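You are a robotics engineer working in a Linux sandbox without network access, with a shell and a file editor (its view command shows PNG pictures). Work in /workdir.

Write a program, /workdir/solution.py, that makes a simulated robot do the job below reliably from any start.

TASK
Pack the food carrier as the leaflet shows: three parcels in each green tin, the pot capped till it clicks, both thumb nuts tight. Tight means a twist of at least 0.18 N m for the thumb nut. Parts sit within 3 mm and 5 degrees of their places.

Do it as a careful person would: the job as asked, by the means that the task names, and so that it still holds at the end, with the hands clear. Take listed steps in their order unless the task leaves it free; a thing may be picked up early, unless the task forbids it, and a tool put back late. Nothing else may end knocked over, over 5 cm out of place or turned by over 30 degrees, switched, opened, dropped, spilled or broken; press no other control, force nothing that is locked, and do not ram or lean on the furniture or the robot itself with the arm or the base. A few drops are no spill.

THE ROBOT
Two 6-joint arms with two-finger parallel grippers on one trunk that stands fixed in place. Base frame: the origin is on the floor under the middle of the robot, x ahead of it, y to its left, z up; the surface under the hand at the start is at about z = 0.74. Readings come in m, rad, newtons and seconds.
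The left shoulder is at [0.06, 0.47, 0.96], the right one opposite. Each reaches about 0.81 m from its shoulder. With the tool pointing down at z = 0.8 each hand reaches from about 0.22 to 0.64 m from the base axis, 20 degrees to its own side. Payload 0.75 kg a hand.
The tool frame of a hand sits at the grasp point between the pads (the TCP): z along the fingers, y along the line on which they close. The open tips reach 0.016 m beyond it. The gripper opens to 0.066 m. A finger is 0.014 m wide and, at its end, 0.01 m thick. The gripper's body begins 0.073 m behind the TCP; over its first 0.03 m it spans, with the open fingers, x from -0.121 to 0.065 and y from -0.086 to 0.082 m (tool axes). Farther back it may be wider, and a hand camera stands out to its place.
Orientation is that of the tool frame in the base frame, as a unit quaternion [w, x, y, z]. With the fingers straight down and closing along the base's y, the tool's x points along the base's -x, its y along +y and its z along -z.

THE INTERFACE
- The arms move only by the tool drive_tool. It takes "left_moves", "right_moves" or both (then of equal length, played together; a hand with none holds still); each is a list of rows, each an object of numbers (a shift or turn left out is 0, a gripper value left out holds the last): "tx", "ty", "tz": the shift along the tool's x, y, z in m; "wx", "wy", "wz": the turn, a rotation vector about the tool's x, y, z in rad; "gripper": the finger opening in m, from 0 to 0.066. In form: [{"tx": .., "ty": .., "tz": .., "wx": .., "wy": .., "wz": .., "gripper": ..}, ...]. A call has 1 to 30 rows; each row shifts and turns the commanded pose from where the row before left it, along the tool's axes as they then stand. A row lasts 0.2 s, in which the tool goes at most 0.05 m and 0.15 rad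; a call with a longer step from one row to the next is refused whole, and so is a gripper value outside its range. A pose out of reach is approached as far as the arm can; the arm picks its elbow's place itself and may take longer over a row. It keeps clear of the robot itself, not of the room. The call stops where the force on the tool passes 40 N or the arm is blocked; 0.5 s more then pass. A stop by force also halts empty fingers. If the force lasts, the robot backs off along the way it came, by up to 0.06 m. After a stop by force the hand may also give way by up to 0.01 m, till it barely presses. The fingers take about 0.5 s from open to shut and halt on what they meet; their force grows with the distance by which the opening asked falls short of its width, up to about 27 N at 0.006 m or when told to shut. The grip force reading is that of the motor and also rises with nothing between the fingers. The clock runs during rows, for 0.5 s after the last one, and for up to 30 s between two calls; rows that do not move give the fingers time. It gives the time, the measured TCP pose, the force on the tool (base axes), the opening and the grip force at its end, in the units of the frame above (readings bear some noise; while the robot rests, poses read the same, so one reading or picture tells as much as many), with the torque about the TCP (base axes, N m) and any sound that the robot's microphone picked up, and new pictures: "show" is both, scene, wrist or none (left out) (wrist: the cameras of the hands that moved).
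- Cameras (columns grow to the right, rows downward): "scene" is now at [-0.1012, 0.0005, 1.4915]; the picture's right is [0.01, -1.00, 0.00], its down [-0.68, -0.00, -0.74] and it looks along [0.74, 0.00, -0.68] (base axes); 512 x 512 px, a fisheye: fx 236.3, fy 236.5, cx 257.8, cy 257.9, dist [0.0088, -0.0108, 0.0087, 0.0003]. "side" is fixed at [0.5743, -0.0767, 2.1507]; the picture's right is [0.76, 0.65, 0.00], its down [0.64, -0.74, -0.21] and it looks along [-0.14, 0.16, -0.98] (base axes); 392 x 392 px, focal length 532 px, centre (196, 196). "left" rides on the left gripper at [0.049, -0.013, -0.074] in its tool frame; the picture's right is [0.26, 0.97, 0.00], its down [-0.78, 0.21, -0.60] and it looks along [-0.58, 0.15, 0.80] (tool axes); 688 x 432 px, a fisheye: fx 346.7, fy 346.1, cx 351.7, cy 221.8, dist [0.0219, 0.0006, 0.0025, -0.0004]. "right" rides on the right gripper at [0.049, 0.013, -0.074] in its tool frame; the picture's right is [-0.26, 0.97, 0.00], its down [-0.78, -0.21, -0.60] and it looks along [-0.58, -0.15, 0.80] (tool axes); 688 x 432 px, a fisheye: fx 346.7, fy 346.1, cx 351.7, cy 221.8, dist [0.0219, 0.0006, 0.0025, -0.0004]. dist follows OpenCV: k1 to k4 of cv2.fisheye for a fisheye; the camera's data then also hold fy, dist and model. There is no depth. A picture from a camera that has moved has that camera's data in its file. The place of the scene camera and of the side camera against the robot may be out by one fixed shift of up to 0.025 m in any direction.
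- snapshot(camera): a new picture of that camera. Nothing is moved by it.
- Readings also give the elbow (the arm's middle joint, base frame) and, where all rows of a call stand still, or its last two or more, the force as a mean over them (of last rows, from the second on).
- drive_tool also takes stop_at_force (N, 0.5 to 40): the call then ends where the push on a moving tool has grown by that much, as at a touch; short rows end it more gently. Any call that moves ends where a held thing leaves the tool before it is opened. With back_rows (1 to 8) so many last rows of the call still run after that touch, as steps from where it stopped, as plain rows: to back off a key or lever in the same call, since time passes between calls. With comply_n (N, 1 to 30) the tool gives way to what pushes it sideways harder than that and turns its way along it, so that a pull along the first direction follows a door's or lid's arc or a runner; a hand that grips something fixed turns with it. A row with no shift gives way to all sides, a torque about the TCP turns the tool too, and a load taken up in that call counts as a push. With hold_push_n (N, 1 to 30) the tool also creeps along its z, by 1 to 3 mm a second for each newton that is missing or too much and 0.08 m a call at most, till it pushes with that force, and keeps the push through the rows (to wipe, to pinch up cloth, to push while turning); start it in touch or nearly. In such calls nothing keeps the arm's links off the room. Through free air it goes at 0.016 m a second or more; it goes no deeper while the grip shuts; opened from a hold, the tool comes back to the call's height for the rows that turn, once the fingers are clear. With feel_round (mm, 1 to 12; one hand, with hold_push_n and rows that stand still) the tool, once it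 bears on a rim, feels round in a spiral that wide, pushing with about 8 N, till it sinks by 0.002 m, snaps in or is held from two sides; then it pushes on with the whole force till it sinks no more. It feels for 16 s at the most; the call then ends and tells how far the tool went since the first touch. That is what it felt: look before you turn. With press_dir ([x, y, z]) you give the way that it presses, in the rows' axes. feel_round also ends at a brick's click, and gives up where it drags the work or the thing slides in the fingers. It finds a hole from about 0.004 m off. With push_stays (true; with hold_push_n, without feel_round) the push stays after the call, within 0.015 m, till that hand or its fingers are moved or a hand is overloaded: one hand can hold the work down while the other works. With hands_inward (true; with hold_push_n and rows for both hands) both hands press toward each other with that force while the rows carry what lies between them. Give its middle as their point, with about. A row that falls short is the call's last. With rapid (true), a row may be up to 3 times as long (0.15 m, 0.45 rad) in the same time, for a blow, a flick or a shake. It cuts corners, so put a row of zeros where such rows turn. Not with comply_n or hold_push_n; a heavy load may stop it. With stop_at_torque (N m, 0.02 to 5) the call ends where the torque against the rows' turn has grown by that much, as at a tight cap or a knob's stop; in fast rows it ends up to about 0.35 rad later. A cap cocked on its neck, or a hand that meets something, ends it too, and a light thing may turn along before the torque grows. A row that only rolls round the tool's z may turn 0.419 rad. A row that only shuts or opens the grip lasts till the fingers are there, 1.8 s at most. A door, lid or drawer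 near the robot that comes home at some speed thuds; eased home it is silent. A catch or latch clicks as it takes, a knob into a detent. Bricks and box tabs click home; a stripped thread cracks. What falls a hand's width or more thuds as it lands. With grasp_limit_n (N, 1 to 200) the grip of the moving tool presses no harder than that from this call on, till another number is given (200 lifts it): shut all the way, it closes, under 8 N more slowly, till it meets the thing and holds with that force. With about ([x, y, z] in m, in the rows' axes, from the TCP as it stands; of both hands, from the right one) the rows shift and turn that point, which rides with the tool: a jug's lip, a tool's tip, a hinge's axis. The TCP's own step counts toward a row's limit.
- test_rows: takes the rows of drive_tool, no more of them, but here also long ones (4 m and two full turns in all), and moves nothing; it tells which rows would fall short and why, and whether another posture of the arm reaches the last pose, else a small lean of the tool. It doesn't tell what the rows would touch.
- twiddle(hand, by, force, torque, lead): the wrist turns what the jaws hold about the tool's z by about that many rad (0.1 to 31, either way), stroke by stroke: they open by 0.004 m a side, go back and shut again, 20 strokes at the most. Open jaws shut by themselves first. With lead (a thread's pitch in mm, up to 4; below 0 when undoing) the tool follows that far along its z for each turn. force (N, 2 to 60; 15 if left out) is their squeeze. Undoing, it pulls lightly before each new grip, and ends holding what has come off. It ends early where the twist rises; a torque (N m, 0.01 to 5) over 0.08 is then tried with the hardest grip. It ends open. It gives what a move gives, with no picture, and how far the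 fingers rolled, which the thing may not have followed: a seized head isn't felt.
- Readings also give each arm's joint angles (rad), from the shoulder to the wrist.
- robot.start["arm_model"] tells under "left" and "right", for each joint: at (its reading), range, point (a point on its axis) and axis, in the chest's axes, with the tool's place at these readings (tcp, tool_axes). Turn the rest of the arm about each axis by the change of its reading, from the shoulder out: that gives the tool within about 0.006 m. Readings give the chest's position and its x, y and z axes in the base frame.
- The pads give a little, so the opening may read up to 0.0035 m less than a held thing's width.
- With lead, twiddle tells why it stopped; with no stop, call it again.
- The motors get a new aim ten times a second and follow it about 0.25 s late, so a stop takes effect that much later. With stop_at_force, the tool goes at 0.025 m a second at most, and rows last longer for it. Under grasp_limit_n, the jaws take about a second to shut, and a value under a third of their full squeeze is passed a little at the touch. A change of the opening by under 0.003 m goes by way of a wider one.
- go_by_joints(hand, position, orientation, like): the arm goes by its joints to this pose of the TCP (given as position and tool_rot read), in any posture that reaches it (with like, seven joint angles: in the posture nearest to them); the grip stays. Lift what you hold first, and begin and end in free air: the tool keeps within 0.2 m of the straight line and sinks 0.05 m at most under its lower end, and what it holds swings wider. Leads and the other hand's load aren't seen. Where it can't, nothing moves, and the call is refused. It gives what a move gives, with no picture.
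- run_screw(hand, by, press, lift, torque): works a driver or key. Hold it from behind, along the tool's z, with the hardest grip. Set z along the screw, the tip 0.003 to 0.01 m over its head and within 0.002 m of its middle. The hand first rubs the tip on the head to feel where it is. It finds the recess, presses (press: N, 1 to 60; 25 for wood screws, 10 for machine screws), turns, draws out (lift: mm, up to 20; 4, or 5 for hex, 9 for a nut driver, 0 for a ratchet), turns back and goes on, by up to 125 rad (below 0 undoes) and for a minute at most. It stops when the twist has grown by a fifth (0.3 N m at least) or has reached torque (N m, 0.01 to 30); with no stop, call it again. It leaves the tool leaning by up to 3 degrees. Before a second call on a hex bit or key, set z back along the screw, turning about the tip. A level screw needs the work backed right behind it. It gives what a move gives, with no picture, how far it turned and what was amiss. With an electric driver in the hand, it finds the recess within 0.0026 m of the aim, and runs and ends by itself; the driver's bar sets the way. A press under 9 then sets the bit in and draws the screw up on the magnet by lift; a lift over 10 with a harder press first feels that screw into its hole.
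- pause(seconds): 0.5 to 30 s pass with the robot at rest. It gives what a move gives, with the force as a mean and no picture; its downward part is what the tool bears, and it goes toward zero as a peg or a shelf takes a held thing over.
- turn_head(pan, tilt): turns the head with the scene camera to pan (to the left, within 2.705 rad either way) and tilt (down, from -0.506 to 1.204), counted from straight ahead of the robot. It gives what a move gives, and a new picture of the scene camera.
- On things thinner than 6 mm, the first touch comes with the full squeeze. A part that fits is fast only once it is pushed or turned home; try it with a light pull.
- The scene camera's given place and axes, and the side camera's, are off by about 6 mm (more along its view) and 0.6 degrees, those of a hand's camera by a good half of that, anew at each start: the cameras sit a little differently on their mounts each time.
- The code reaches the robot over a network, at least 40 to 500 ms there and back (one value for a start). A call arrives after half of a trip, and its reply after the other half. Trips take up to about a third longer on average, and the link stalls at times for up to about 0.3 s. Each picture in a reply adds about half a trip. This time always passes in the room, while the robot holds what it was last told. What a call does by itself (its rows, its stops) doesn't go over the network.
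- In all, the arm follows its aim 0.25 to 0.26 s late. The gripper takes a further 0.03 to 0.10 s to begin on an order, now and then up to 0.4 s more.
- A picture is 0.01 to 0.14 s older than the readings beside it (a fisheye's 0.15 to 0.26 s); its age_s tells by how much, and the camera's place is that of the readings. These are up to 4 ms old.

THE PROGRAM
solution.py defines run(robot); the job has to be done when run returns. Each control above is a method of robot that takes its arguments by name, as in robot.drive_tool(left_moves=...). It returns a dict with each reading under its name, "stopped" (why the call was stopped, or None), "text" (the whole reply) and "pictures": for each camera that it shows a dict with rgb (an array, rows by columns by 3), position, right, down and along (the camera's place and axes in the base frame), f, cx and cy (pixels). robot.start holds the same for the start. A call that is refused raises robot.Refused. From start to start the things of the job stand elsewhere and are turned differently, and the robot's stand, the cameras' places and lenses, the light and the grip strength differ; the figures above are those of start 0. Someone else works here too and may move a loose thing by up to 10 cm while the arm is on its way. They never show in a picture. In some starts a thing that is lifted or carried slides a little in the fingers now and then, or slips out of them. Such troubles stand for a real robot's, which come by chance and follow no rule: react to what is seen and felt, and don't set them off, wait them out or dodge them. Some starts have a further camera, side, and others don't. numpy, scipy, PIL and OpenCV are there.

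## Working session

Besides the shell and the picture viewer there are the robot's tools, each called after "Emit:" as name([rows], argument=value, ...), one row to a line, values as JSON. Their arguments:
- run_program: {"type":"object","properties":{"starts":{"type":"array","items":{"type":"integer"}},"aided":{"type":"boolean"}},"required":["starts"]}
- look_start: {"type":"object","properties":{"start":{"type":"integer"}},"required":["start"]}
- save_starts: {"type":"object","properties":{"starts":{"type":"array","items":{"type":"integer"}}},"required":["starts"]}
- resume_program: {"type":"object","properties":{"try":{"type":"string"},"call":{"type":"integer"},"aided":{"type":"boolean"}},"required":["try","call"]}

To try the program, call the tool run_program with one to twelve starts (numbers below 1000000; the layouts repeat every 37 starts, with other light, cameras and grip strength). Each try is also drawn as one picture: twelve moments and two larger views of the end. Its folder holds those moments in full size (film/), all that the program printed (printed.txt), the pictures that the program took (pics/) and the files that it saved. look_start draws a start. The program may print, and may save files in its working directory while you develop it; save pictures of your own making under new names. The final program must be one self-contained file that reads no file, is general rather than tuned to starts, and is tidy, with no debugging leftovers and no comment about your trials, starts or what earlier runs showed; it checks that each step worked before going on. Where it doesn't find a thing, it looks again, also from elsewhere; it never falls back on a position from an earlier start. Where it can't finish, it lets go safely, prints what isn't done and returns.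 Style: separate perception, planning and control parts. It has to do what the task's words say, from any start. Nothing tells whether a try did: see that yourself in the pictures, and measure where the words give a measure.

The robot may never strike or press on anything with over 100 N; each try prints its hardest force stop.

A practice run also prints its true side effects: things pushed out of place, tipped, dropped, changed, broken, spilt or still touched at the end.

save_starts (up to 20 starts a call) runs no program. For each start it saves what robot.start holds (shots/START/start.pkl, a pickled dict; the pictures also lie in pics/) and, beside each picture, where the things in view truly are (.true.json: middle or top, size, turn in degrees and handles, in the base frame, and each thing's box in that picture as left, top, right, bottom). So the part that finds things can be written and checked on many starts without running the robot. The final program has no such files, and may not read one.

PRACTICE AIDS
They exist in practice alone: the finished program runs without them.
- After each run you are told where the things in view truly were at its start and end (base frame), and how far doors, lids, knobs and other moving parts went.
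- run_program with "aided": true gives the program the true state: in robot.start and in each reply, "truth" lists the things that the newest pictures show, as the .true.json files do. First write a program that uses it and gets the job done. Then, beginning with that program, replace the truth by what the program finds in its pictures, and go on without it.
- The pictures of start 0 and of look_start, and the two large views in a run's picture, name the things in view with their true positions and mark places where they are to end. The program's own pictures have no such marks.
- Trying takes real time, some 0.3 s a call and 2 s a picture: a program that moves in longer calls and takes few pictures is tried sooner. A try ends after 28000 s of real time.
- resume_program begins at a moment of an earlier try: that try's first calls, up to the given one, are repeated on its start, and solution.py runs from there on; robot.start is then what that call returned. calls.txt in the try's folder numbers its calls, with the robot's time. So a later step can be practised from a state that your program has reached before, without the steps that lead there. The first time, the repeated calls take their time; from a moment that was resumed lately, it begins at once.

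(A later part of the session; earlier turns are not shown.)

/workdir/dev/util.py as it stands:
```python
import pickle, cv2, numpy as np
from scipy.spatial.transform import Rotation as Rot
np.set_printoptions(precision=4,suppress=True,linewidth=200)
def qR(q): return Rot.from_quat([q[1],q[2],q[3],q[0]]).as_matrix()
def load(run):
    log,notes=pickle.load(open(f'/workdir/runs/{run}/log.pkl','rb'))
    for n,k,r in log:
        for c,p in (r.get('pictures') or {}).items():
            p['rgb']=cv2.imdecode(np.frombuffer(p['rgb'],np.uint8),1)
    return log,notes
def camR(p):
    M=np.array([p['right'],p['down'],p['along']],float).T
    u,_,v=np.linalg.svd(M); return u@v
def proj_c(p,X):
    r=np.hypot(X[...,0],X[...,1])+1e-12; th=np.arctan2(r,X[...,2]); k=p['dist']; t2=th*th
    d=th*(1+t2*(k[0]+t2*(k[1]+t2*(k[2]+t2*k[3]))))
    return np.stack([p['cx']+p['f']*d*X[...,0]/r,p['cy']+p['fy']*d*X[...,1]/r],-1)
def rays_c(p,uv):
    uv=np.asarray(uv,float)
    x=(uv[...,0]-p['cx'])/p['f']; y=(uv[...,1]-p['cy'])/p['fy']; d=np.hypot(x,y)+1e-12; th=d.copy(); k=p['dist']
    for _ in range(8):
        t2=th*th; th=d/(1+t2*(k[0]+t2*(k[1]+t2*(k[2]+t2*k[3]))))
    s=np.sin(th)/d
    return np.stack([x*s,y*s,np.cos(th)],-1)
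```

View /workdir/v/a.png

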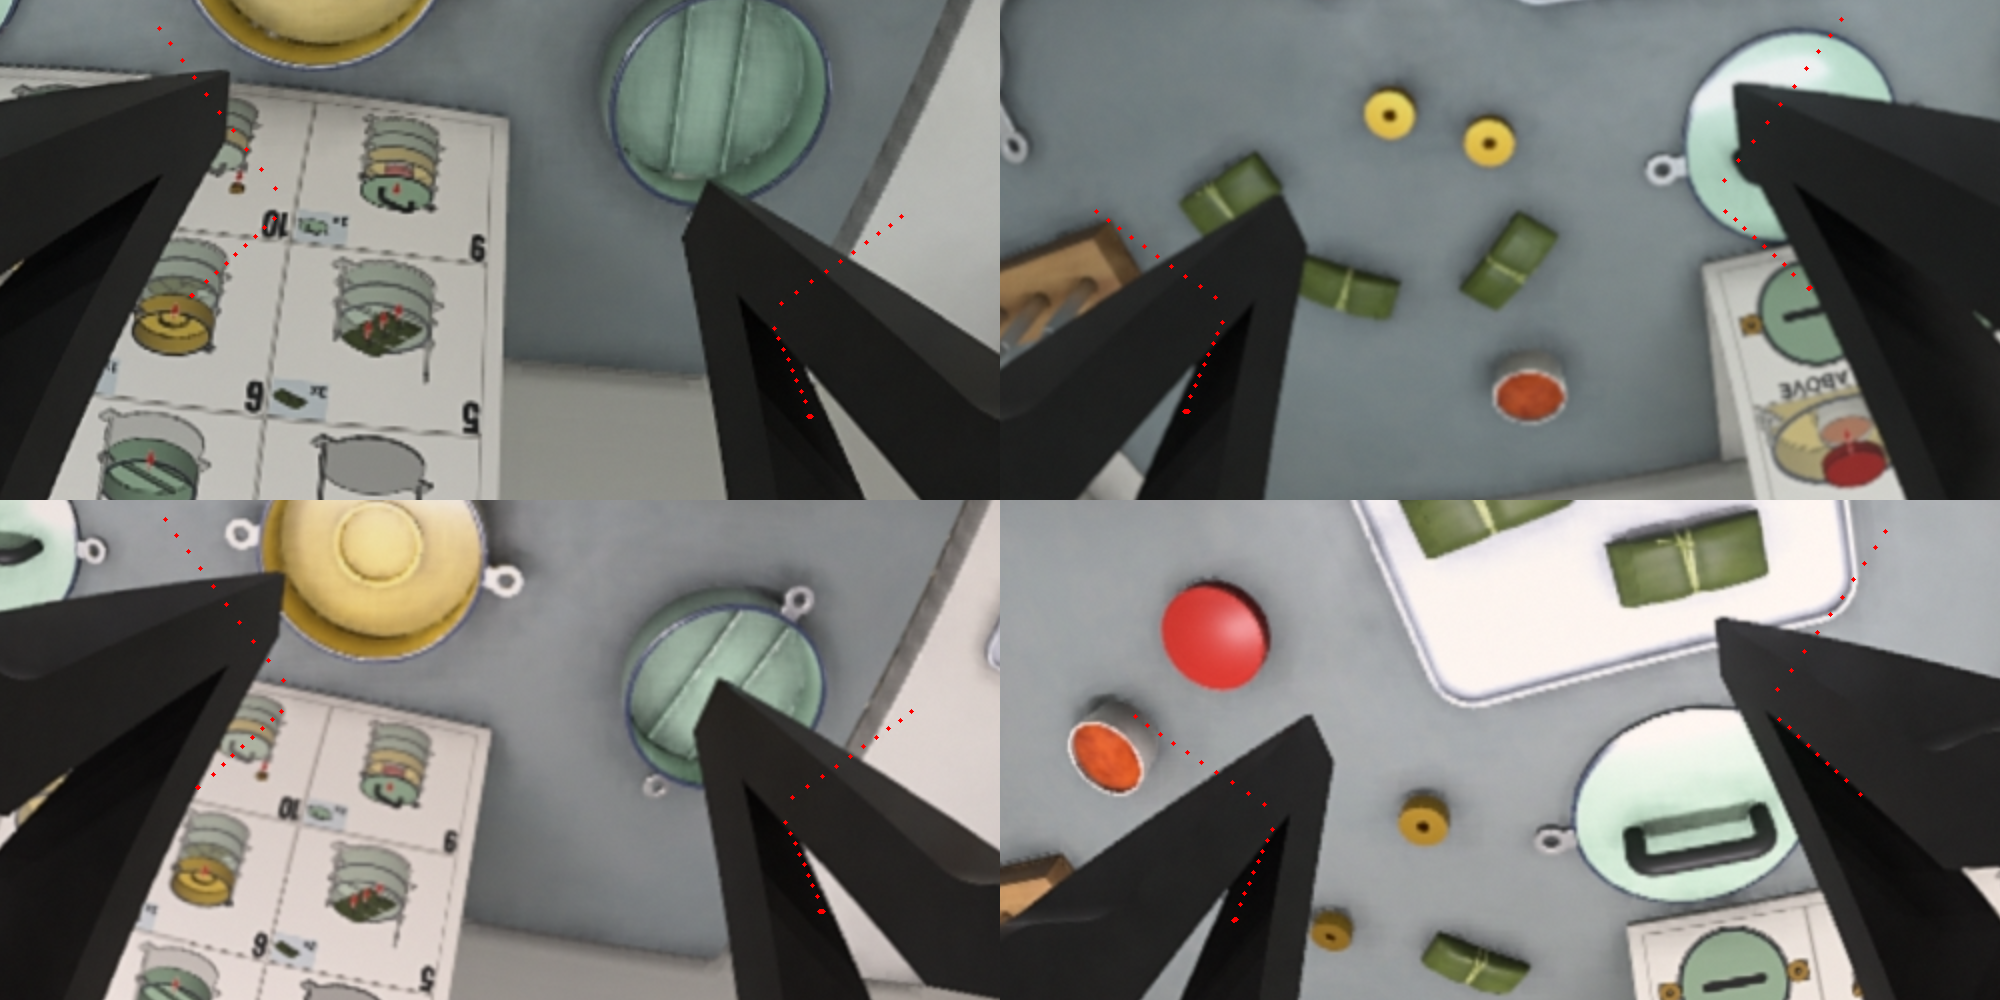

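```bash
cd /workdir; cat > dev/fing.py <<'E'
import sys; sys.path.insert(0,'/workdir/dev')
from util import *
from scipy.ndimage import map_coordinates
def mount(h):
    s=1 if h=='left' else -1
    al=np.array([-0.5765,s*0.153,0.8027]);al/=np.linalg.norm(al); r=np.array([s*0.2565,0.9665,0]); r-=al*(al@r); r/=np.linalg.norm(r)
    return np.array([r,np.cross(al,r),al]).T,np.array([0.0486,-s*0.013,-0.0747])
M0=np.array([[0.005,0.0,0.016],[-0.005,0.0,0.016],[0.016,0.009,-0.012],[-0.013,0.0,-0.030]])
W=[];D=[]
for a,b in ((0,1),(2,0),(1,3)):
    for t in (np.linspace(0.2,0.8,8) if a==0 else np.linspace(0.08,0.92,10)):
        w=np.zeros(4);w[a]=1-t;w[b]=t;W.append(w);d=np.zeros(4);d[a]=-1;d[b]=1;D.append(d)
W=np.array(W);D=np.array(D);S=np.r_[-np.ones(len(W)),np.ones(len(W))]
def segs(M,w):
    X=W@M+[0,w/2,0];T=D@M
    return np.vstack([X*[1,-1,1],X]),np.vstack([T*[1,-1,1],T]),S
def pr(v,X,x):
    R,t=v.setdefault('mt',None) or v.update(mt=mount(v['h'])) or v['mt']; R=cv2.Rodrigues(x[3:])[0]@R
    return proj_c(v['p'],(X-t-x[:3])@R)
def meas(v,M,x,L):
    X,T,S=segs(M,v['w']); uv=pr(v,X,x); d=pr(v,X+T*1e-2,x)-uv; d/=np.linalg.norm(d,axis=1)[:,None]; n=-np.c_[d[:,1],-d[:,0]]*S[:,None]
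    s=np.arange(-L,L+.01,.25); pts=uv[:,None]+n[:,None]*s[None,:,None]
    pf=map_coordinates(v['g'],[pts[...,1],pts[...,0]],order=1,mode='nearest')
    g=(pf[:,8:]-pf[:,:-8])*(pf[:,:-8]<75)/(pf[:,:-8]+30); k=g.argmax(1)
    off=np.zeros(len(k))
    for i in range(len(k)):
        a,b=max(0,k[i]-6),k[i]+16; seg=pf[i,a:b]; dd=np.clip(np.diff(seg),0,None)**2; off[i]=((s[a:b][:-1]+.125)*dd).sum()/(dd.sum()+1e-9)
    return uv+n*off[:,None],n,(g.max(1)>0.35)*1.0
def jac(f,x):
    r=f(x); return r,np.array([(f(x+d)-r)/1e-6 for d in np.eye(len(x))*1e-6]).T
def wts(r,c): w=1/(1+(r/c)**2); w[-6:]=1; return w
def fit(v,M,x,Ls):
    for L in Ls:
        v['m']=meas(v,M,x,L)
        for k in range(3):
            r,J=jac(lambda x:res(v,M,x),x); w=wts(r,max(1,L/3))*np.r_[[1/max(1,L/4)**2]*(len(r)-6),[1]*6]; x=x-np.linalg.solve(J.T@(J*w[:,None]),J.T@(w*r))
    return x
def res(v,M,x):
    q,n,w=v['m']; return np.r_[((pr(v,segs(M,v['w'])[0],x)-q)*n).sum(1)*w*2,x/np.array([.003]*3+[.005]*3)]
if __name__=='__main__':
    V=[]
    for s in range(40):
        st=pickle.load(open(f'shots/{s}/start.pkl','rb'))
        for h in ('left','right'): V.append(dict(h=h,p=st['pictures'][h],w=st[h+'_grip_width'],g=st['pictures'][h]['rgb'].max(2).astype(float)))
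    M=M0.copy()
    xs=[fit(v,M,np.zeros(6),(40,30,20,10)) for v in V]
    for it in range(12):
        pw=np.array([100,100,100,100,100,100,30,30,3000,30,30,3000.])**2
        H=np.diag(pw);g=pw*(M-M0).ravel()
        for v,x in zip(V,xs):
            r,J=jac(lambda z:res(v,z[:12].reshape(4,3),z[12:]),np.r_[M.ravel(),x]); w=wts(r,1 if it>3 else 5)
            A=J.T@(J*w[:,None]);b=J.T@(w*r); K=A[:12,12:]@np.linalg.inv(A[12:,12:]); H+=A[:12,:12]-K@A[12:,:12]; g+=b[:12]-K@b[12:]
        M=M-np.linalg.solve(H,g).reshape(4,3)
        xs=[fit(v,M,x if it%4 else np.zeros(6),(10,4) if it%4 else (40,30,20,10,5)) for v,x in zip(V,xs)]
    print(M*1e3, np.median([np.median(np.abs(res(v,M,x)))/2 for v,x in zip(V,xs)]))
    xs=np.array(xs); print('mean',xs[0::2].mean(0)*1e3,xs[1::2].mean(0)*1e3,'sd',xs.std(0)*1e3); print(xs[:8]*1e3)
    ims=[]
    for v,x in list(zip(V,xs))[:4]:
        im=cv2.resize(v['p']['rgb'][...,::-1],None,fx=2,fy=2)
        for u in pr(v,segs(M,v['w'])[0],x): cv2.circle(im,tuple(int(a) for a in u*2+.5),2,(0,0,255),-1)
        ims.append(im[150:650,200:1200])
    cv2.imwrite('v/a.png',cv2.resize(np.vstack([np.hstack(ims[:2]),np.hstack(ims[2:])]),None,fx=.7,fy=.7))
    log,notes=load('005_start0')
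    for i in (-5,-3,-2,-1,2):
        r=log[i][2]; p=r['pictures']['left']; v=dict(h='left',p=p,w=r['left_grip_width'],g=p['rgb'].max(2).astype(float))
        print(v['w'],fit(v,M,xs[0],(10,5,4))*1e3)
    np.save('dev/finger.npy',M)
E
time python3 dev/fing.py
```

```text
[[ 12.1512  -2.5762   8.6341]
 [  2.9747  -2.8674   7.961 ]
 [ 16.292    6.3624 -11.9899]
 [-10.0253   0.5216 -30.0907]] 0.11317148669042192
mean [ 0.2933  1.485   0.3907 -1.5641  0.3678 -1.1817] [-0.3338 -1.0573 -0.1977 -1.3495 -0.2835  1.6275] sd [2.4218 2.4134 3.3581 3.4098 2.0404 3.3988]
[[ -5.3264   7.1205   6.3969 -14.1777  -1.874    4.3359]
 [ -3.015   -2.8986   2.3451   2.272   -0.7446   1.419 ]
 [ -2.5031   3.4749  -2.2939   2.0803  -3.9226   1.3538]
 [  4.8434  -1.5617  -5.8105   3.5315   1.0114   3.8341]
 [ -1.3466   0.975   -0.2663   0.5641  -0.3366   2.3148]
 [ -3.3295   0.4925   3.0727  -6.5053  -0.8777   1.0075]
 [ -1.0771  -0.5364   1.4899   3.6762  -2.4408  -4.2452]
 [  1.1664   1.4309  -1.4619  -5.7703  -2.0255   5.3685]]
0.0 [-2.5811  7.725  -3.4638 -0.1889 -0.239   0.518 ]
0.01 [-3.5564  7.6604 -1.7863 -2.0473 -0.114  -0.57  ]
0.0249 [-10.0343   9.1815  17.4875   2.1643  -0.1663   8.0352]
0.0483 [ -6.4977   7.3993   8.1677 -12.0527   3.2369   4.3435]
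0.0658 [ -5.378    7.1094   6.3018 -13.6303  -1.0319   3.8647]
real	0m24.134s
user	0m22.228s
sys	0m2.001s
```

View /workdir/v/a.png

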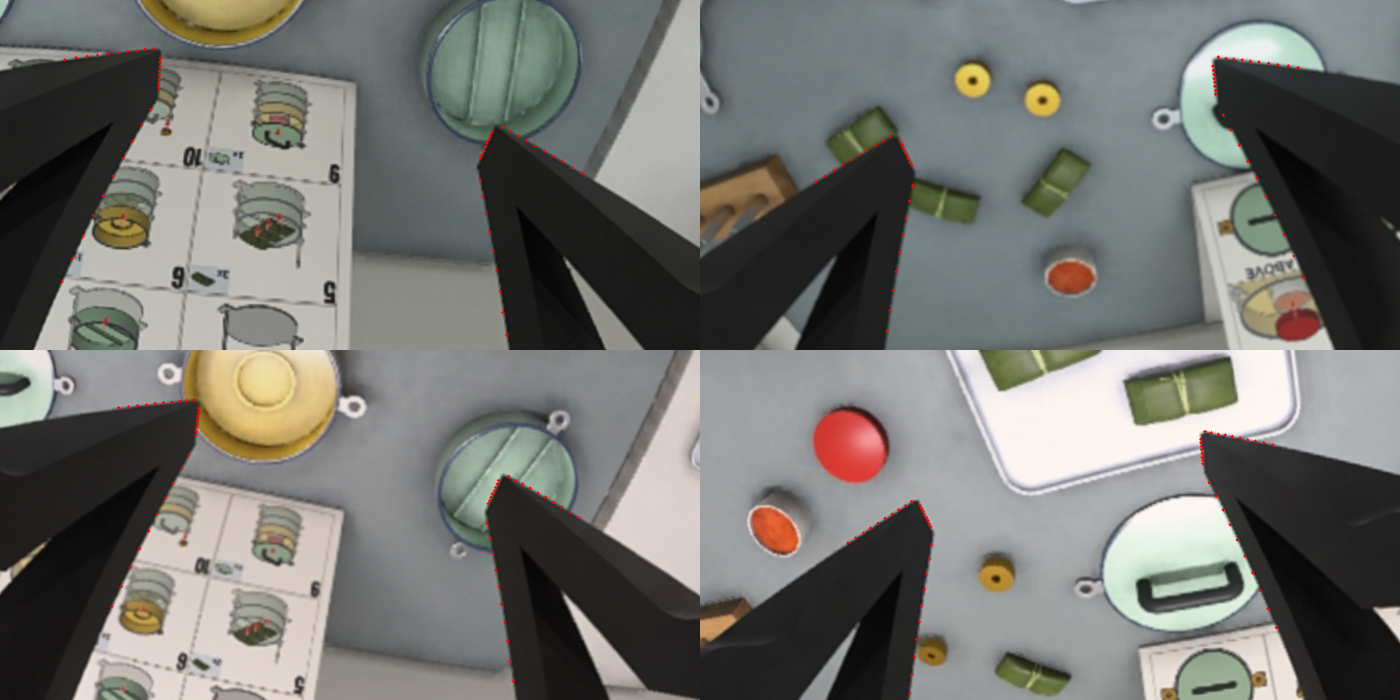

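```bash
cd /workdir; ls; ls dev runs; cat dev/base.py; cat dev/log.py; cat dev/util.py
```

```text
dev
mk.py
mont.py
pics
runs
shots
solution.py
start0
stats.py
v
dev:
a3.py
base.py
e1.py
e2.py
e3.py
e4.py
fing.py
finger.npy
fitkin.py
kin.py
log.py
sfm.py
util.py

runs:
003_start0
004_start4
005_start0
006_start0
007_start0
007_start1
007_start2
import numpy as np, cv2, pickle
from scipy.spatial.transform import Rotation as Rot

def qR(q): return Rot.from_quat([q[1],q[2],q[3],q[0]]).as_matrix()
def Rq(R):
    x,y,z,w=Rot.from_matrix(R).as_quat(); return [float(w),float(x),float(y),float(z)]
DOWN=np.diag([-1.,1.,-1.])
def Rz(a): return Rot.from_rotvec([0,0,a]).as_matrix()
def Ry(a): return Rot.from_rotvec([0,a,0]).as_matrix()
def Rx(a): return Rot.from_rotvec([a,0,0]).as_matrix()
def down(yaw=0,pitch=0): return Rz(np.radians(yaw))@Ry(-np.radians(pitch))@DOWN

class Arm:
    def __init__(s,robot,name):
        s.robot=robot; s.name=name; s.last=robot.start
        s.p,s.R=s.meas()
    def meas(s): return np.array(s.last[s.name+'_position']),qR(s.last[s.name+'_tool_rot'])
    def rows(s,p,R,step=0.04,astep=0.14,grip=None):
        p=np.array(p,float)
        w=Rot.from_matrix(s.R.T@R).as_rotvec()
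        n=max(1,int(np.ceil(max(np.linalg.norm(p-s.p)/step,np.linalg.norm(w)/astep))))
        out=[];Rc=s.R.copy()
        for i in range(n):
            t=Rc.T@((p-s.p)/n)
            r=dict(tx=t[0],ty=t[1],tz=t[2],wx=w[0]/n,wy=w[1]/n,wz=w[2]/n)
            r={k:float(v) for k,v in r.items()}
            if grip is not None: r['gripper']=grip
            out.append(r); Rc=Rc@Rot.from_rotvec(w/n).as_matrix()
        s.p,s.R=p,R
        return out
    def go(s,p,R=None,step=0.04,grip=None,show=None,rest=0,**kw):
        if R is None: R=s.R
        rows=s.rows(p,R,step,grip=grip)+[{}]*rest
        while rows:
            part,rows=rows[:30],rows[30:]
            k=dict(kw)
            if show and not rows: k['show']=show
            s.last=s.robot.drive_tool(**{s.name+'_moves':part},**k)
        mp,mR=s.meas()
        print(s.name,'cmd',np.round(s.p,4),'err mm',np.round((mp-s.p)*1e3,1),'deg',np.round(np.degrees(Rot.from_matrix(mR@s.R.T).as_rotvec()),1),'F',s.last[s.name+'_force'],'w',s.last[s.name+'_grip_width'],'stop',s.last['stopped'],'t',s.last['time_s'])
        return s.last
class Logged:
    """development wrapper: records all calls"""
    def __init__(s,robot):
        s._r=robot; s.start=robot.start; s.Refused=robot.Refused; s.log=[('start',{},robot.start)]; s.notes=[]
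    def __getattr__(s,name):
        f=getattr(s._r,name)
        def g(**kw):
            r=f(**kw); s.log.append((name,kw,r)); return r
        return g
    def dump(s):
        import pickle
        out=[]
        for n,k,r in s.log:
            r=dict(r)
            if r.get('pictures'):
                r['pictures']={c:dict(p,rgb=cv2.imencode('.png',np.ascontiguousarray(p['rgb']))[1].tobytes()) for c,p in r['pictures'].items()}
            out.append((n,k,r))
        pickle.dump((out,s.notes),open('log.pkl','wb'))
import pickle, cv2, numpy as np
from scipy.spatial.transform import Rotation as Rot
np.set_printoptions(precision=4,suppress=True,linewidth=200)
def qR(q): return Rot.from_quat([q[1],q[2],q[3],q[0]]).as_matrix()
def load(run):
    log,notes=pickle.load(open(f'/workdir/runs/{run}/log.pkl','rb'))
    for n,k,r in log:
        for c,p in (r.get('pictures') or {}).items():
            p['rgb']=cv2.imdecode(np.frombuffer(p['rgb'],np.uint8),1)
    return log,notes
def camR(p):
    M=np.array([p['right'],p['down'],p['along']],float).T
    u,_,v=np.linalg.svd(M); return u@v
def proj_c(p,X):
    r=np.hypot(X[...,0],X[...,1])+1e-12; th=np.arctan2(r,X[...,2]); k=p['dist']; t2=th*th
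    d=th*(1+t2*(k[0]+t2*(k[1]+t2*(k[2]+t2*k[3]))))
    return np.stack([p['cx']+p['f']*d*X[...,0]/r,p['cy']+p['fy']*d*X[...,1]/r],-1)
def rays_c(p,uv):
    uv=np.asarray(uv,float)
    x=(uv[...,0]-p['cx'])/p['f']; y=(uv[...,1]-p['cy'])/p['fy']; d=np.hypot(x,y)+1e-12; th=d.copy(); k=p['dist']
    for _ in range(8):
        t2=th*th; th=d/(1+t2*(k[0]+t2*(k[1]+t2*(k[2]+t2*k[3]))))
    s=np.sin(th)/d
    return np.stack([x*s,y*s,np.cos(th)],-1)
```

```bash
cd /workdir; cat dev/e3.py; cat dev/fitkin.py; cat dev/fing.py; cat mk.py
```

```text
JI=(0,1,3,4,5,6)
class Kin:
    def __init__(s,m):
        s.at=np.array(m['at'])[list(JI)]; s.ax=np.array([m['axis'][j] for j in JI]); s.ax/=np.linalg.norm(s.ax,axis=1)[:,None]
        s.pt=np.array([m['point'][j] for j in JI])+[0,0,0.96]; s.tcp=np.array(m['tcp'])+[0,0,0.96]
        u,_,v=np.linalg.svd(np.array(m['tool_axes']).T); s.R=u@v
    def fk(s,q):
        R=np.eye(3); t=np.zeros(3); P=[];A=[]
        Qs=Rot.from_rotvec(s.ax*(q-s.at)[:,None]).as_matrix()
        for a,p,Q in zip(s.ax,s.pt,Qs):
            P.append(R@p+t);A.append(R@a); t=R@(p-Q@p)+t; R=R@Q
        p=R@s.tcp+t; P=np.array(P);A=np.array(A)
        return p,R@s.R,np.r_[np.cross(A,p-P).T,A.T]
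    def ik(s,p,R,q):
        q=q.copy()
        for _ in range(20):
            pp,RR,J=s.fk(q); d=np.linalg.solve(J,np.r_[p-pp,Rot.from_matrix(R@RR.T).as_rotvec()]); q+=d*min(1,0.3/np.abs(d).max())
            if np.abs(d).max()<1e-7: break
        return q
def run(robot):
    robot=Logged(robot)
    try: body(robot)
    finally: robot.dump()
def body(robot):
    np.set_printoptions(precision=1,suppress=True,linewidth=200)
    L=Arm(robot,'left'); R=Arm(robot,'right'); K=Kin(robot.start['arm_model']['left'])
    R.go([0.3,-0.4,1.0],down(0))
    print(robot.test_rows(left_moves=[dict(tx=-0.5)])['text'])
    print(robot.test_rows(left_moves=[dict(tx=-0.01)]))
    def qm(): return K.ik(*L.meas(),np.array(L.last['left_joint angles'])[list(JI)])
    def rep(tag):
        q=qm(); qc=K.ik(L.p,L.R,q); robot.notes.append((tag,q,qc,L.last['left_force'],L.last['left_wrist_torque']))
        print(tag,'q',(q-q0)*1e3,'cmd',(qc-q0)*1e3,'diff',(qc-q)*1e3,'F',L.last['left_force'],L.last['left_wrist_torque'])
    def goq(qs,rest=0):
        rows=[]
        for q in qs:
            p,Rm,_=K.fk(q); rows+=L.rows(p,Rm)
        L.last=robot.drive_tool(left_moves=rows+[{}]*rest)
    for P,yaw in (([0.30,0.28,0.95],0),([0.40,0.10,0.90],-40)):
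        r=robot.go_by_joints(hand='left',position=P,orientation=Rq(down(yaw)),like=L.last['left_joint angles']); L.last=r; L.p=np.array(P); L.R=down(yaw)
        q0=K.ik(L.p,L.R,qm()); rep('gbj'); print(r['text'][:200])
        for a in (10,20,25,30,32,34,20,0,-10,-20,-25,-30,-32,-34,0,10,20):
            goq([q0+a*1e-3]); rep(f'step{a}')
        L.last=robot.pause(seconds=1); rep('pause1')
        L.last=robot.pause(seconds=5); rep('pause5')
        for n in (1,2,4,8):
            goq([q0+(20-80*(k+1)/n)*1e-3 for k in range(n)]); rep(f'ramp-{n}')
            goq([q0+(-60+80*(k+1)/n)*1e-3 for k in range(n)]); rep(f'ramp+{n}')
        for rep_ in (1,2):
            seq=[]
            for k,a in enumerate(np.linspace(28,4,12)): seq+=[q0+a*1e-3*(-1)**k]*rep_
            goq(seq+[q0]); rep(f'dither{rep_}')
import sys; sys.path.insert(0,'/workdir/dev')
from kin import *
views,X,ci,pi,uv,e=pickle.load(open('runs/005_start0/sfm.pkl','rb'))
camT={'left':np.array([0.049,-0.013,-0.074]),'right':np.array([0.049,0.013,-0.074])}
data=[]
for v in views:
    h=v['h'];r=v['r'];q=np.array(r[h+'_joint angles']); p,R,P,A=fk(am[h],q)
    Rm=qR(r[h+'_tool_rot']); pm=np.array(r[h+'_position'])
    J=np.r_[np.cross(A,p-P).T,A.T]
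    dq=np.linalg.solve(J,np.r_[v['cp']-pm,Rot.from_matrix(v['cR']@Rm.T).as_rotvec()])
    # gravity lever arms
    coms=[(2,(P[1]+P[2])/2,0.8),(3,(P[2]+P[3])/2,0.8),(4,(P[3]+P[4])/2,0.4),(5,P[4]+(p-P[4])*0.4,0.7)]
    tau=np.array([sum(m*np.dot(np.cross(c-P[j],[0,0,-9.81]),A[j]) for k,c,m in coms if j<k or k==5) for j in range(6)])
    data.append(dict(h=h,P=P,A=A,tau=tau,dq=dq,R=v['R'],t=v['t'],Rm=Rm,pm=pm,Rt=v['Rt'],tt=v['tt'],n=v['n']))
def pred(d,x,mode):
    dq=x[:6].copy()
    if 'c' in mode: dq[1:5]+=x[12:16]*d['tau'][1:5]
    if 'b' in mode: dq+=x[16:22]*np.tanh(d['dq']/0.002)
    R=d['Rm']@Rot.from_rotvec(x[6:9]).as_matrix()@d['Rm'].T@d['R']; t=d['t']+d['Rm']@x[9:12]
    for j in range(5,-1,-1):
        Q=Rot.from_rotvec(d['A'][j]*dq[j]).as_matrix(); R=Q@R; t=Q@(t-d['P'][j])+d['P'][j]
    return R,t
for mode in ('','c','cb'):
    def res(x,raw=False):
        G=Rot.from_rotvec(x[:3]).as_matrix(); c0=np.array([.35,0,.9]); out=[]
        for d in data:
            R,t=pred(d,x[7:29] if d['h']=='left' else x[29:],mode)
            tt=G@(d['tt']-c0)*(1+x[6])+c0+x[3:6]
            w=1 if raw else min(1,np.sqrt(d['n']/150))
            out.append(w*np.r_[np.degrees(Rot.from_matrix(G@d['Rt']@R.T).as_rotvec())*(1 if raw else 6),(tt-t)*1e3])
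        if raw: return np.array(out)
        pr=np.r_[[.05]*6,[.006]*3,[.003]*3,[.02]*4,[.01]*6]
        return np.r_[np.ravel(out),x[7:29]/pr*.5,x[29:]/pr*.5]
    s=least_squares(res,np.zeros(51),x_scale=0.01,loss='soft_l1')
    x=s.x; r=res(x,True); print(mode,'cost',s.cost,'rms',np.sqrt((r[:23]**2).mean(0)),np.sqrt((r[23:]**2).mean(0)))
    print(' G',np.degrees(x[:3]),x[3:6]*1e3,x[6])
    for y in (x[7:29],x[29:]): print(' off',np.degrees(y[:6]),'cam',np.degrees(y[6:9]),y[9:12]*1e3,'comp',np.degrees(y[12:16]),'bl',np.degrees(y[16:]))
for d,rr in zip(data,r): print(d['h'],d['n'],np.round(rr,2),np.round(d['tau'],2))
pickle.dump(x,open('runs/005_start0/kin.pkl','wb'))
import sys; sys.path.insert(0,'/workdir/dev')
from util import *
from scipy.ndimage import map_coordinates
def mount(h):
    s=1 if h=='left' else -1
    al=np.array([-0.5765,s*0.153,0.8027]);al/=np.linalg.norm(al); r=np.array([s*0.2565,0.9665,0]); r-=al*(al@r); r/=np.linalg.norm(r)
    return np.array([r,np.cross(al,r),al]).T,np.array([0.0486,-s*0.013,-0.0747])
M0=np.array([[0.005,0.0,0.016],[-0.005,0.0,0.016],[0.016,0.009,-0.012],[-0.013,0.0,-0.030]])
W=[];D=[]
for a,b in ((0,1),(2,0),(1,3)):
    for t in (np.linspace(0.2,0.8,8) if a==0 else np.linspace(0.08,0.92,10)):
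        w=np.zeros(4);w[a]=1-t;w[b]=t;W.append(w);d=np.zeros(4);d[a]=-1;d[b]=1;D.append(d)
W=np.array(W);D=np.array(D);S=np.r_[-np.ones(len(W)),np.ones(len(W))]
def segs(M,w):
    X=W@M+[0,w/2,0];T=D@M
    return np.vstack([X*[1,-1,1],X]),np.vstack([T*[1,-1,1],T]),S
def pr(v,X,x):
    R,t=v.setdefault('mt',None) or v.update(mt=mount(v['h'])) or v['mt']; R=cv2.Rodrigues(x[3:])[0]@R
    return proj_c(v['p'],(X-t-x[:3])@R)
def meas(v,M,x,L):
    X,T,S=segs(M,v['w']); uv=pr(v,X,x); d=pr(v,X+T*1e-2,x)-uv; d/=np.linalg.norm(d,axis=1)[:,None]; n=-np.c_[d[:,1],-d[:,0]]*S[:,None]
    s=np.arange(-L,L+.01,.25); pts=uv[:,None]+n[:,None]*s[None,:,None]
    pf=map_coordinates(v['g'],[pts[...,1],pts[...,0]],order=1,mode='nearest')
    g=(pf[:,8:]-pf[:,:-8])*(pf[:,:-8]<75)/(pf[:,:-8]+30); k=g.argmax(1)
    off=np.zeros(len(k))
    for i in range(len(k)):
        a,b=max(0,k[i]-6),k[i]+16; seg=pf[i,a:b]; dd=np.clip(np.diff(seg),0,None)**2; off[i]=((s[a:b][:-1]+.125)*dd).sum()/(dd.sum()+1e-9)
    return uv+n*off[:,None],n,(g.max(1)>0.35)*1.0
def jac(f,x):
    r=f(x); return r,np.array([(f(x+d)-r)/1e-6 for d in np.eye(len(x))*1e-6]).T
def wts(r,c): w=1/(1+(r/c)**2); w[-6:]=1; return w
def fit(v,M,x,Ls):
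    for L in Ls:
        v['m']=meas(v,M,x,L)
        for k in range(3):
            r,J=jac(lambda x:res(v,M,x),x); w=wts(r,max(1,L/3))*np.r_[[1/max(1,L/4)**2]*(len(r)-6),[1]*6]; x=x-np.linalg.solve(J.T@(J*w[:,None]),J.T@(w*r))
    return x
def res(v,M,x):
    q,n,w=v['m']; return np.r_[((pr(v,segs(M,v['w'])[0],x)-q)*n).sum(1)*w*2,x/np.array([.003]*3+[.005]*3)]
if __name__=='__main__':
    V=[]
    for s in range(40):
        st=pickle.load(open(f'shots/{s}/start.pkl','rb'))
        for h in ('left','right'): V.append(dict(h=h,p=st['pictures'][h],w=st[h+'_grip_width'],g=st['pictures'][h]['rgb'].max(2).astype(float)))
    M=M0.copy()
    xs=[fit(v,M,np.zeros(6),(40,30,20,10)) for v in V]
    for it in range(12):
        pw=np.array([100,100,100,100,100,100,30,30,3000,30,30,3000.])**2
        H=np.diag(pw);g=pw*(M-M0).ravel()
        for v,x in zip(V,xs):
            r,J=jac(lambda z:res(v,z[:12].reshape(4,3),z[12:]),np.r_[M.ravel(),x]); w=wts(r,1 if it>3 else 5)
            A=J.T@(J*w[:,None]);b=J.T@(w*r); K=A[:12,12:]@np.linalg.inv(A[12:,12:]); H+=A[:12,:12]-K@A[12:,:12]; g+=b[:12]-K@b[12:]
        M=M-np.linalg.solve(H,g).reshape(4,3)
        xs=[fit(v,M,x if it%4 else np.zeros(6),(10,4) if it%4 else (40,30,20,10,5)) for v,x in zip(V,xs)]
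    print(M*1e3, np.median([np.median(np.abs(res(v,M,x)))/2 for v,x in zip(V,xs)]))
    xs=np.array(xs); print('mean',xs[0::2].mean(0)*1e3,xs[1::2].mean(0)*1e3,'sd',xs.std(0)*1e3); print(xs[:8]*1e3)
    ims=[]
    for v,x in list(zip(V,xs))[:4]:
        im=cv2.resize(v['p']['rgb'][...,::-1],None,fx=2,fy=2)
        for u in pr(v,segs(M,v['w'])[0],x): cv2.circle(im,tuple(int(a) for a in u*2+.5),2,(0,0,255),-1)
        ims.append(im[150:650,200:1200])
    cv2.imwrite('v/a.png',cv2.resize(np.vstack([np.hstack(ims[:2]),np.hstack(ims[2:])]),None,fx=.7,fy=.7))
    log,notes=load('005_start0')
    for i in (-5,-3,-2,-1,2):
        r=log[i][2]; p=r['pictures']['left']; v=dict(h='left',p=p,w=r['left_grip_width'],g=p['rgb'].max(2).astype(float))
        print(v['w'],fit(v,M,xs[0],(10,5,4))*1e3)
    np.save('dev/finger.npy',M)
import sys, cv2, numpy as np
# mk.py out cols scale rot files...
out,cols,sc,rot=sys.argv[1],int(sys.argv[2]),float(sys.argv[3]),int(sys.argv[4])
ims=[]
for f in sys.argv[5:]:
    im=cv2.imread(f)
    if rot: im=im[::-1,::-1].copy()
    im=cv2.resize(im,None,fx=sc,fy=sc,interpolation=cv2.INTER_CUBIC if sc>1 else cv2.INTER_AREA)
    cv2.putText(im,f.split('/')[-1][:-4],(5,15),0,0.5,(0,0,255),1)
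    ims.append(im)
H=max(i.shape[0] for i in ims);W=max(i.shape[1] for i in ims)
ims=[np.pad(i,((0,H-i.shape[0]),(0,W-i.shape[1]),(0,0))) for i in ims]
while len(ims)%cols: ims.append(ims[0]*0)
cv2.imwrite(out,np.vstack([np.hstack(ims[i:i+cols]) for i in range(0,len(ims),cols)]))
```

View /workdir/start0/pics/000_scene.png

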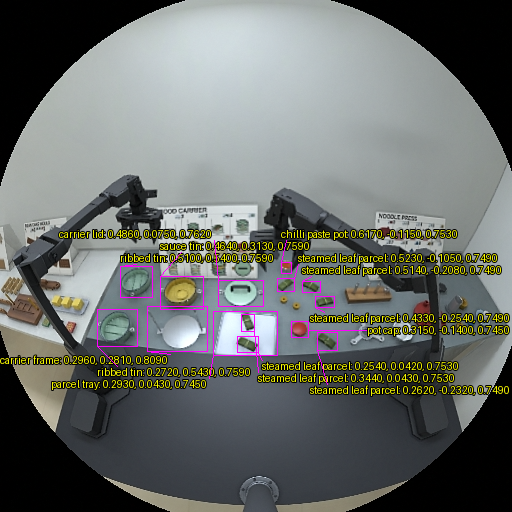

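```bash
cd /workdir; ls runs/003_start0/pics runs/005_start0/pics | head -120; cat shots/0/pics/*scene*.true.json | head -c 3500; cat dev/e2.py
```

```text
runs/003_start0/pics:
000_left.json
000_left.png
000_right.json
000_right.png
000_scene.json
000_scene.png
000_side.json
000_side.png
002_left.json
002_left.png
003_left.json
003_left.png
005_left.json
005_left.png
006_left.json
006_left.png
007_left.json
007_left.png
009_left.json
009_left.png
011_left.json
011_left.png
012_left.json
012_left.png
015_left.json
015_left.png
015_scene.json
015_scene.png
016_right.json
016_right.png
017_right.json
017_right.png
019_right.json
019_right.png
020_right.json
020_right.png

runs/005_start0/pics:
000_left.json
000_left.png
000_right.json
000_right.png
000_scene.json
000_scene.png
000_side.json
000_side.png
002_left.json
002_left.png
003_left.json
003_left.png
005_left.json
005_left.png
006_left.json
006_left.png
007_left.json
007_left.png
009_left.json
009_left.png
010_left.json
010_left.png
012_left.json
012_left.png
013_left.json
013_left.png
014_left.json
014_left.png
016_left.json
016_left.png
017_left.json
017_left.png
018_left.json
018_left.png
020_left.json
020_left.png
021_left.json
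021_left.png
022_left.json
022_left.png
024_left.json
024_left.png
025_left.json
025_left.png
026_left.json
026_left.png
028_left.json
028_left.png
029_left.json
029_left.png
030_left.json
030_left.png
032_left.json
032_left.png
034_right.json
034_right.png
036_right.json
036_right.png
037_right.json
037_right.png
038_right.json
038_right.png
040_right.json
040_right.png
041_right.json
041_right.png
043_right.json
043_right.png
044_right.json
044_right.png
045_right.json
045_right.png
047_right.json
047_right.png
048_right.json
048_right.png
049_right.json
049_right.png
051_right.json
051_right.png
052_right.json
{"time_s": 0.0, "things": [{"name": "carrier frame", "centre": [0.296, 0.281, 0.809], "size": [0.184, 0.14, 0.138], "yaw": -85.0, "tilt": 0, "foot_top_z": [0.74, 0.878], "box": [147, 306, 207, 351]}, {"name": "ribbed tin", "centre": [0.272, 0.543, 0.759], "size": [0.177, 0.134, 0.038], "yaw": -92.0, "tilt": 0, "foot_top_z": [0.74, 0.778], "box": [97, 309, 137, 346]}, {"name": "steamed leaf parcel", "centre": [0.254, 0.042, 0.753], "size": [0.066, 0.029, 0.017], "yaw": -117.0, "tilt": 0, "foot_top_z": [0.744, 0.761], "box": [237, 336, 258, 352]}, {"name": "steamed leaf parcel", "centre": [0.344, 0.043, 0.753], "size": [0.066, 0.029, 0.017], "yaw": 21.0, "tilt": 0, "foot_top_z": [0.744, 0.761], "box": [241, 314, 254, 331]}, {"name": "steamed leaf parcel", "centre": [0.514, -0.208, 0.749], "size": [0.066, 0.029, 0.017], "yaw": 55.0, "tilt": 0, "foot_top_z": [0.74, 0.757], "box": [302, 281, 320, 292]}, {"name": "ribbed tin", "centre": [0.51, 0.54, 0.759], "size": [0.177, 0.134, 0.038], "yaw": -168.0, "tilt": 0, "foot_top_z": [0.74, 0.778], "box": [120, 266, 152, 297]}, {"name": "steamed leaf parcel", "centre": [0.433, -0.254, 0.749], "size": [0.066, 0.029, 0.017], "yaw":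 -77.0, "tilt": 0, "foot_top_z": [0.74, 0.757], "box": [315, 296, 334, 307]}, {"name": "steamed leaf parcel", "centre": [0.262, -0.232, 0.749], "size": [0.066, 0.029, 0.017], "yaw": -134.0, "tilt": 0, "foot_top_z": [0.74, 0.757], "box": [317, 332, 337, 350]}, {"name": "steamed leaf parcel", "centre": [0.523, -0.105, 0.749], "size": [0.066, 0.029, 0.017], "yaw": 131.0, "tilt": 0, "foot_top_z": [0.74, 0.757], "box": [277, 278, 294, 291]}, {"name": "sauce tin", "centre": [0.464, 0.313, 0.759], "size": [0.177, 0.134, 0.038], "yaw": -90.0, "tilt": 0, "foot_top_z": [0.74, 0.778], "box": [160, 276, 203, 309]}, {"name": "chilli paste pot", "centre": [0.617, -0.115, 0.753], "size": [0.048, 0.048, 0.026], "yaw": -65.0, "tilt": 0, "foot_top_z": [0.74, 0.766], "box": [281, 262, 291, 273]}, {"name": "carrier lid", "centre": [0.486, 0.075, 0.762], "size": [0.177, 0.132, 0.044], "yaw": -90.0, "tilt": 0, "foot_top_z": [0.74, 0.784], "box": [218, 280, 263, 306]}, {"name": "pot cap", "centre": [0.315, -0.14, 0.745], "size": [0.055, 0.055, 0.01], "yaw": -17.0, "tilt": 0, "foot_top_z": [0.74, 0.75], "box": [291, 321, 308, 337]}, {"name": "thumb nut", "centre": [0.412, -0.138, 0.748], "size": [0.026, 0.025, 0.016], "yaw": 94.0, "tilt": 0, "foot_top_z": [0.74, 0.756]}, {"name": "thumb nut", "centre": [0.442, -0.092, 0.748], "size": [0.026, 0.025, 0.016], "yaw": -108.0, "tilt": 0, "foot_top_z": [0.74, 0.756]}, {"name": "parcel tray", "centre": [0.293, 0.043, 0.745], "size": [0.2, 0.185, 0.01], "yaw": -95.0, "tilt": 0, "foot_top_z": [0.74, 0.75], "box": [213, 311, 277, 355]}]}def run(robot):
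    robot=Logged(robot)
    try: body(robot)
    finally: robot.dump()
def body(robot):
    L=Arm(robot,'left'); R=Arm(robot,'right')
    rng=np.random.default_rng(1)
    R.go([0.3,-0.4,1.0],down(0))
    def cal(A,p,yaw,pitch=0,roll=0):
        Rm=Rz(np.radians(yaw))@Ry(-np.radians(pitch))@Rx(np.radians(roll))@DOWN
        A.go(p,Rm,rest=3,show='wrist'); robot.notes.append((len(robot.log)-1,A.name,A.p.copy(),A.R.copy()))
    for p,yaw,pi,ro in [([0.35,0.35,1.05],0,0,0),([0.35,0.2,1.05],0,0,0),([0.3,0.05,1.0],0,0,0),([0.3,0.05,1.0],-40,0,0),([0.3,0.05,0.9],-60,0,0),([0.3,0.05,0.9],20,0,0),
        ([0.42,0.1,0.92],0,0,0),([0.42,0.25,0.95],30,0,0),([0.42,0.25,0.95],70,0,0),([0.42,0.25,0.95],-80,0,0),([0.42,0.35,0.95],-40,0,0),([0.42,0.35,0.95],-20,-25,0),([0.42,0.35,0.95],0,20,0),
        ([0.3,0.5,0.95],-30,0,0),([0.3,0.5,0.95],-70,0,0),([0.3,0.5,0.88],-50,0,0),([0.5,0.55,0.88],-70,0,0),([0.5,0.55,0.98],-90,0,0),([0.3,0.3,0.95],0,0,20),([0.3,0.3,0.95],0,0,-20),([0.25,0.3,0.93],0,0,0),([0.3,0.3,1.0],0,-20,0),([0.35,0.35,1.05],0,0,0)]:
        cal(L,p,yaw,pi,ro)
    L.go([0.3,0.45,1.0],down(0))
    for p,yaw,pi,ro in [([0.35,-0.25,1.05],0,0,0),([0.35,-0.1,1.05],0,0,0),([0.3,0.0,1.0],0,0,0),([0.3,0.0,1.0],40,0,0),([0.3,0.0,0.9],60,0,0),([0.3,0.0,0.9],-20,0,0),
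        ([0.42,-0.1,0.92],0,0,0),([0.42,-0.2,0.95],30,0,0),([0.42,-0.2,0.95],80,0,0),([0.5,-0.2,0.9],90,0,0),([0.42,-0.25,0.95],40,-25,0),([0.42,-0.25,0.95],40,20,0),
        ([0.3,-0.2,0.95],20,0,20),([0.3,-0.2,0.95],20,0,-20),([0.25,-0.2,0.88],30,0,0),([0.35,-0.25,1.05],0,0,0)]:
        cal(R,p,yaw,pi,ro)
    # look at the left gripper with the right camera and the head
    R.go([0.33,-0.12,1.0],down(90,50),rest=2)
    for yaw in (0,-45,-90,-135):
        L.go([0.33,0.16,0.98],down(yaw),rest=2)
        robot.snapshot(camera='right')
    robot.snapshot(camera='scene')
    L.go([0.33,0.16,0.98],down(-90),rest=4,grip=0.0,show='wrist')
    robot.snapshot(camera='right')
    for g in (0.01,0.025,0.048):
        L.go([0.33,0.16,0.98],down(-90),rest=4,grip=g,show='wrist')
    print(L.last['text'])
```

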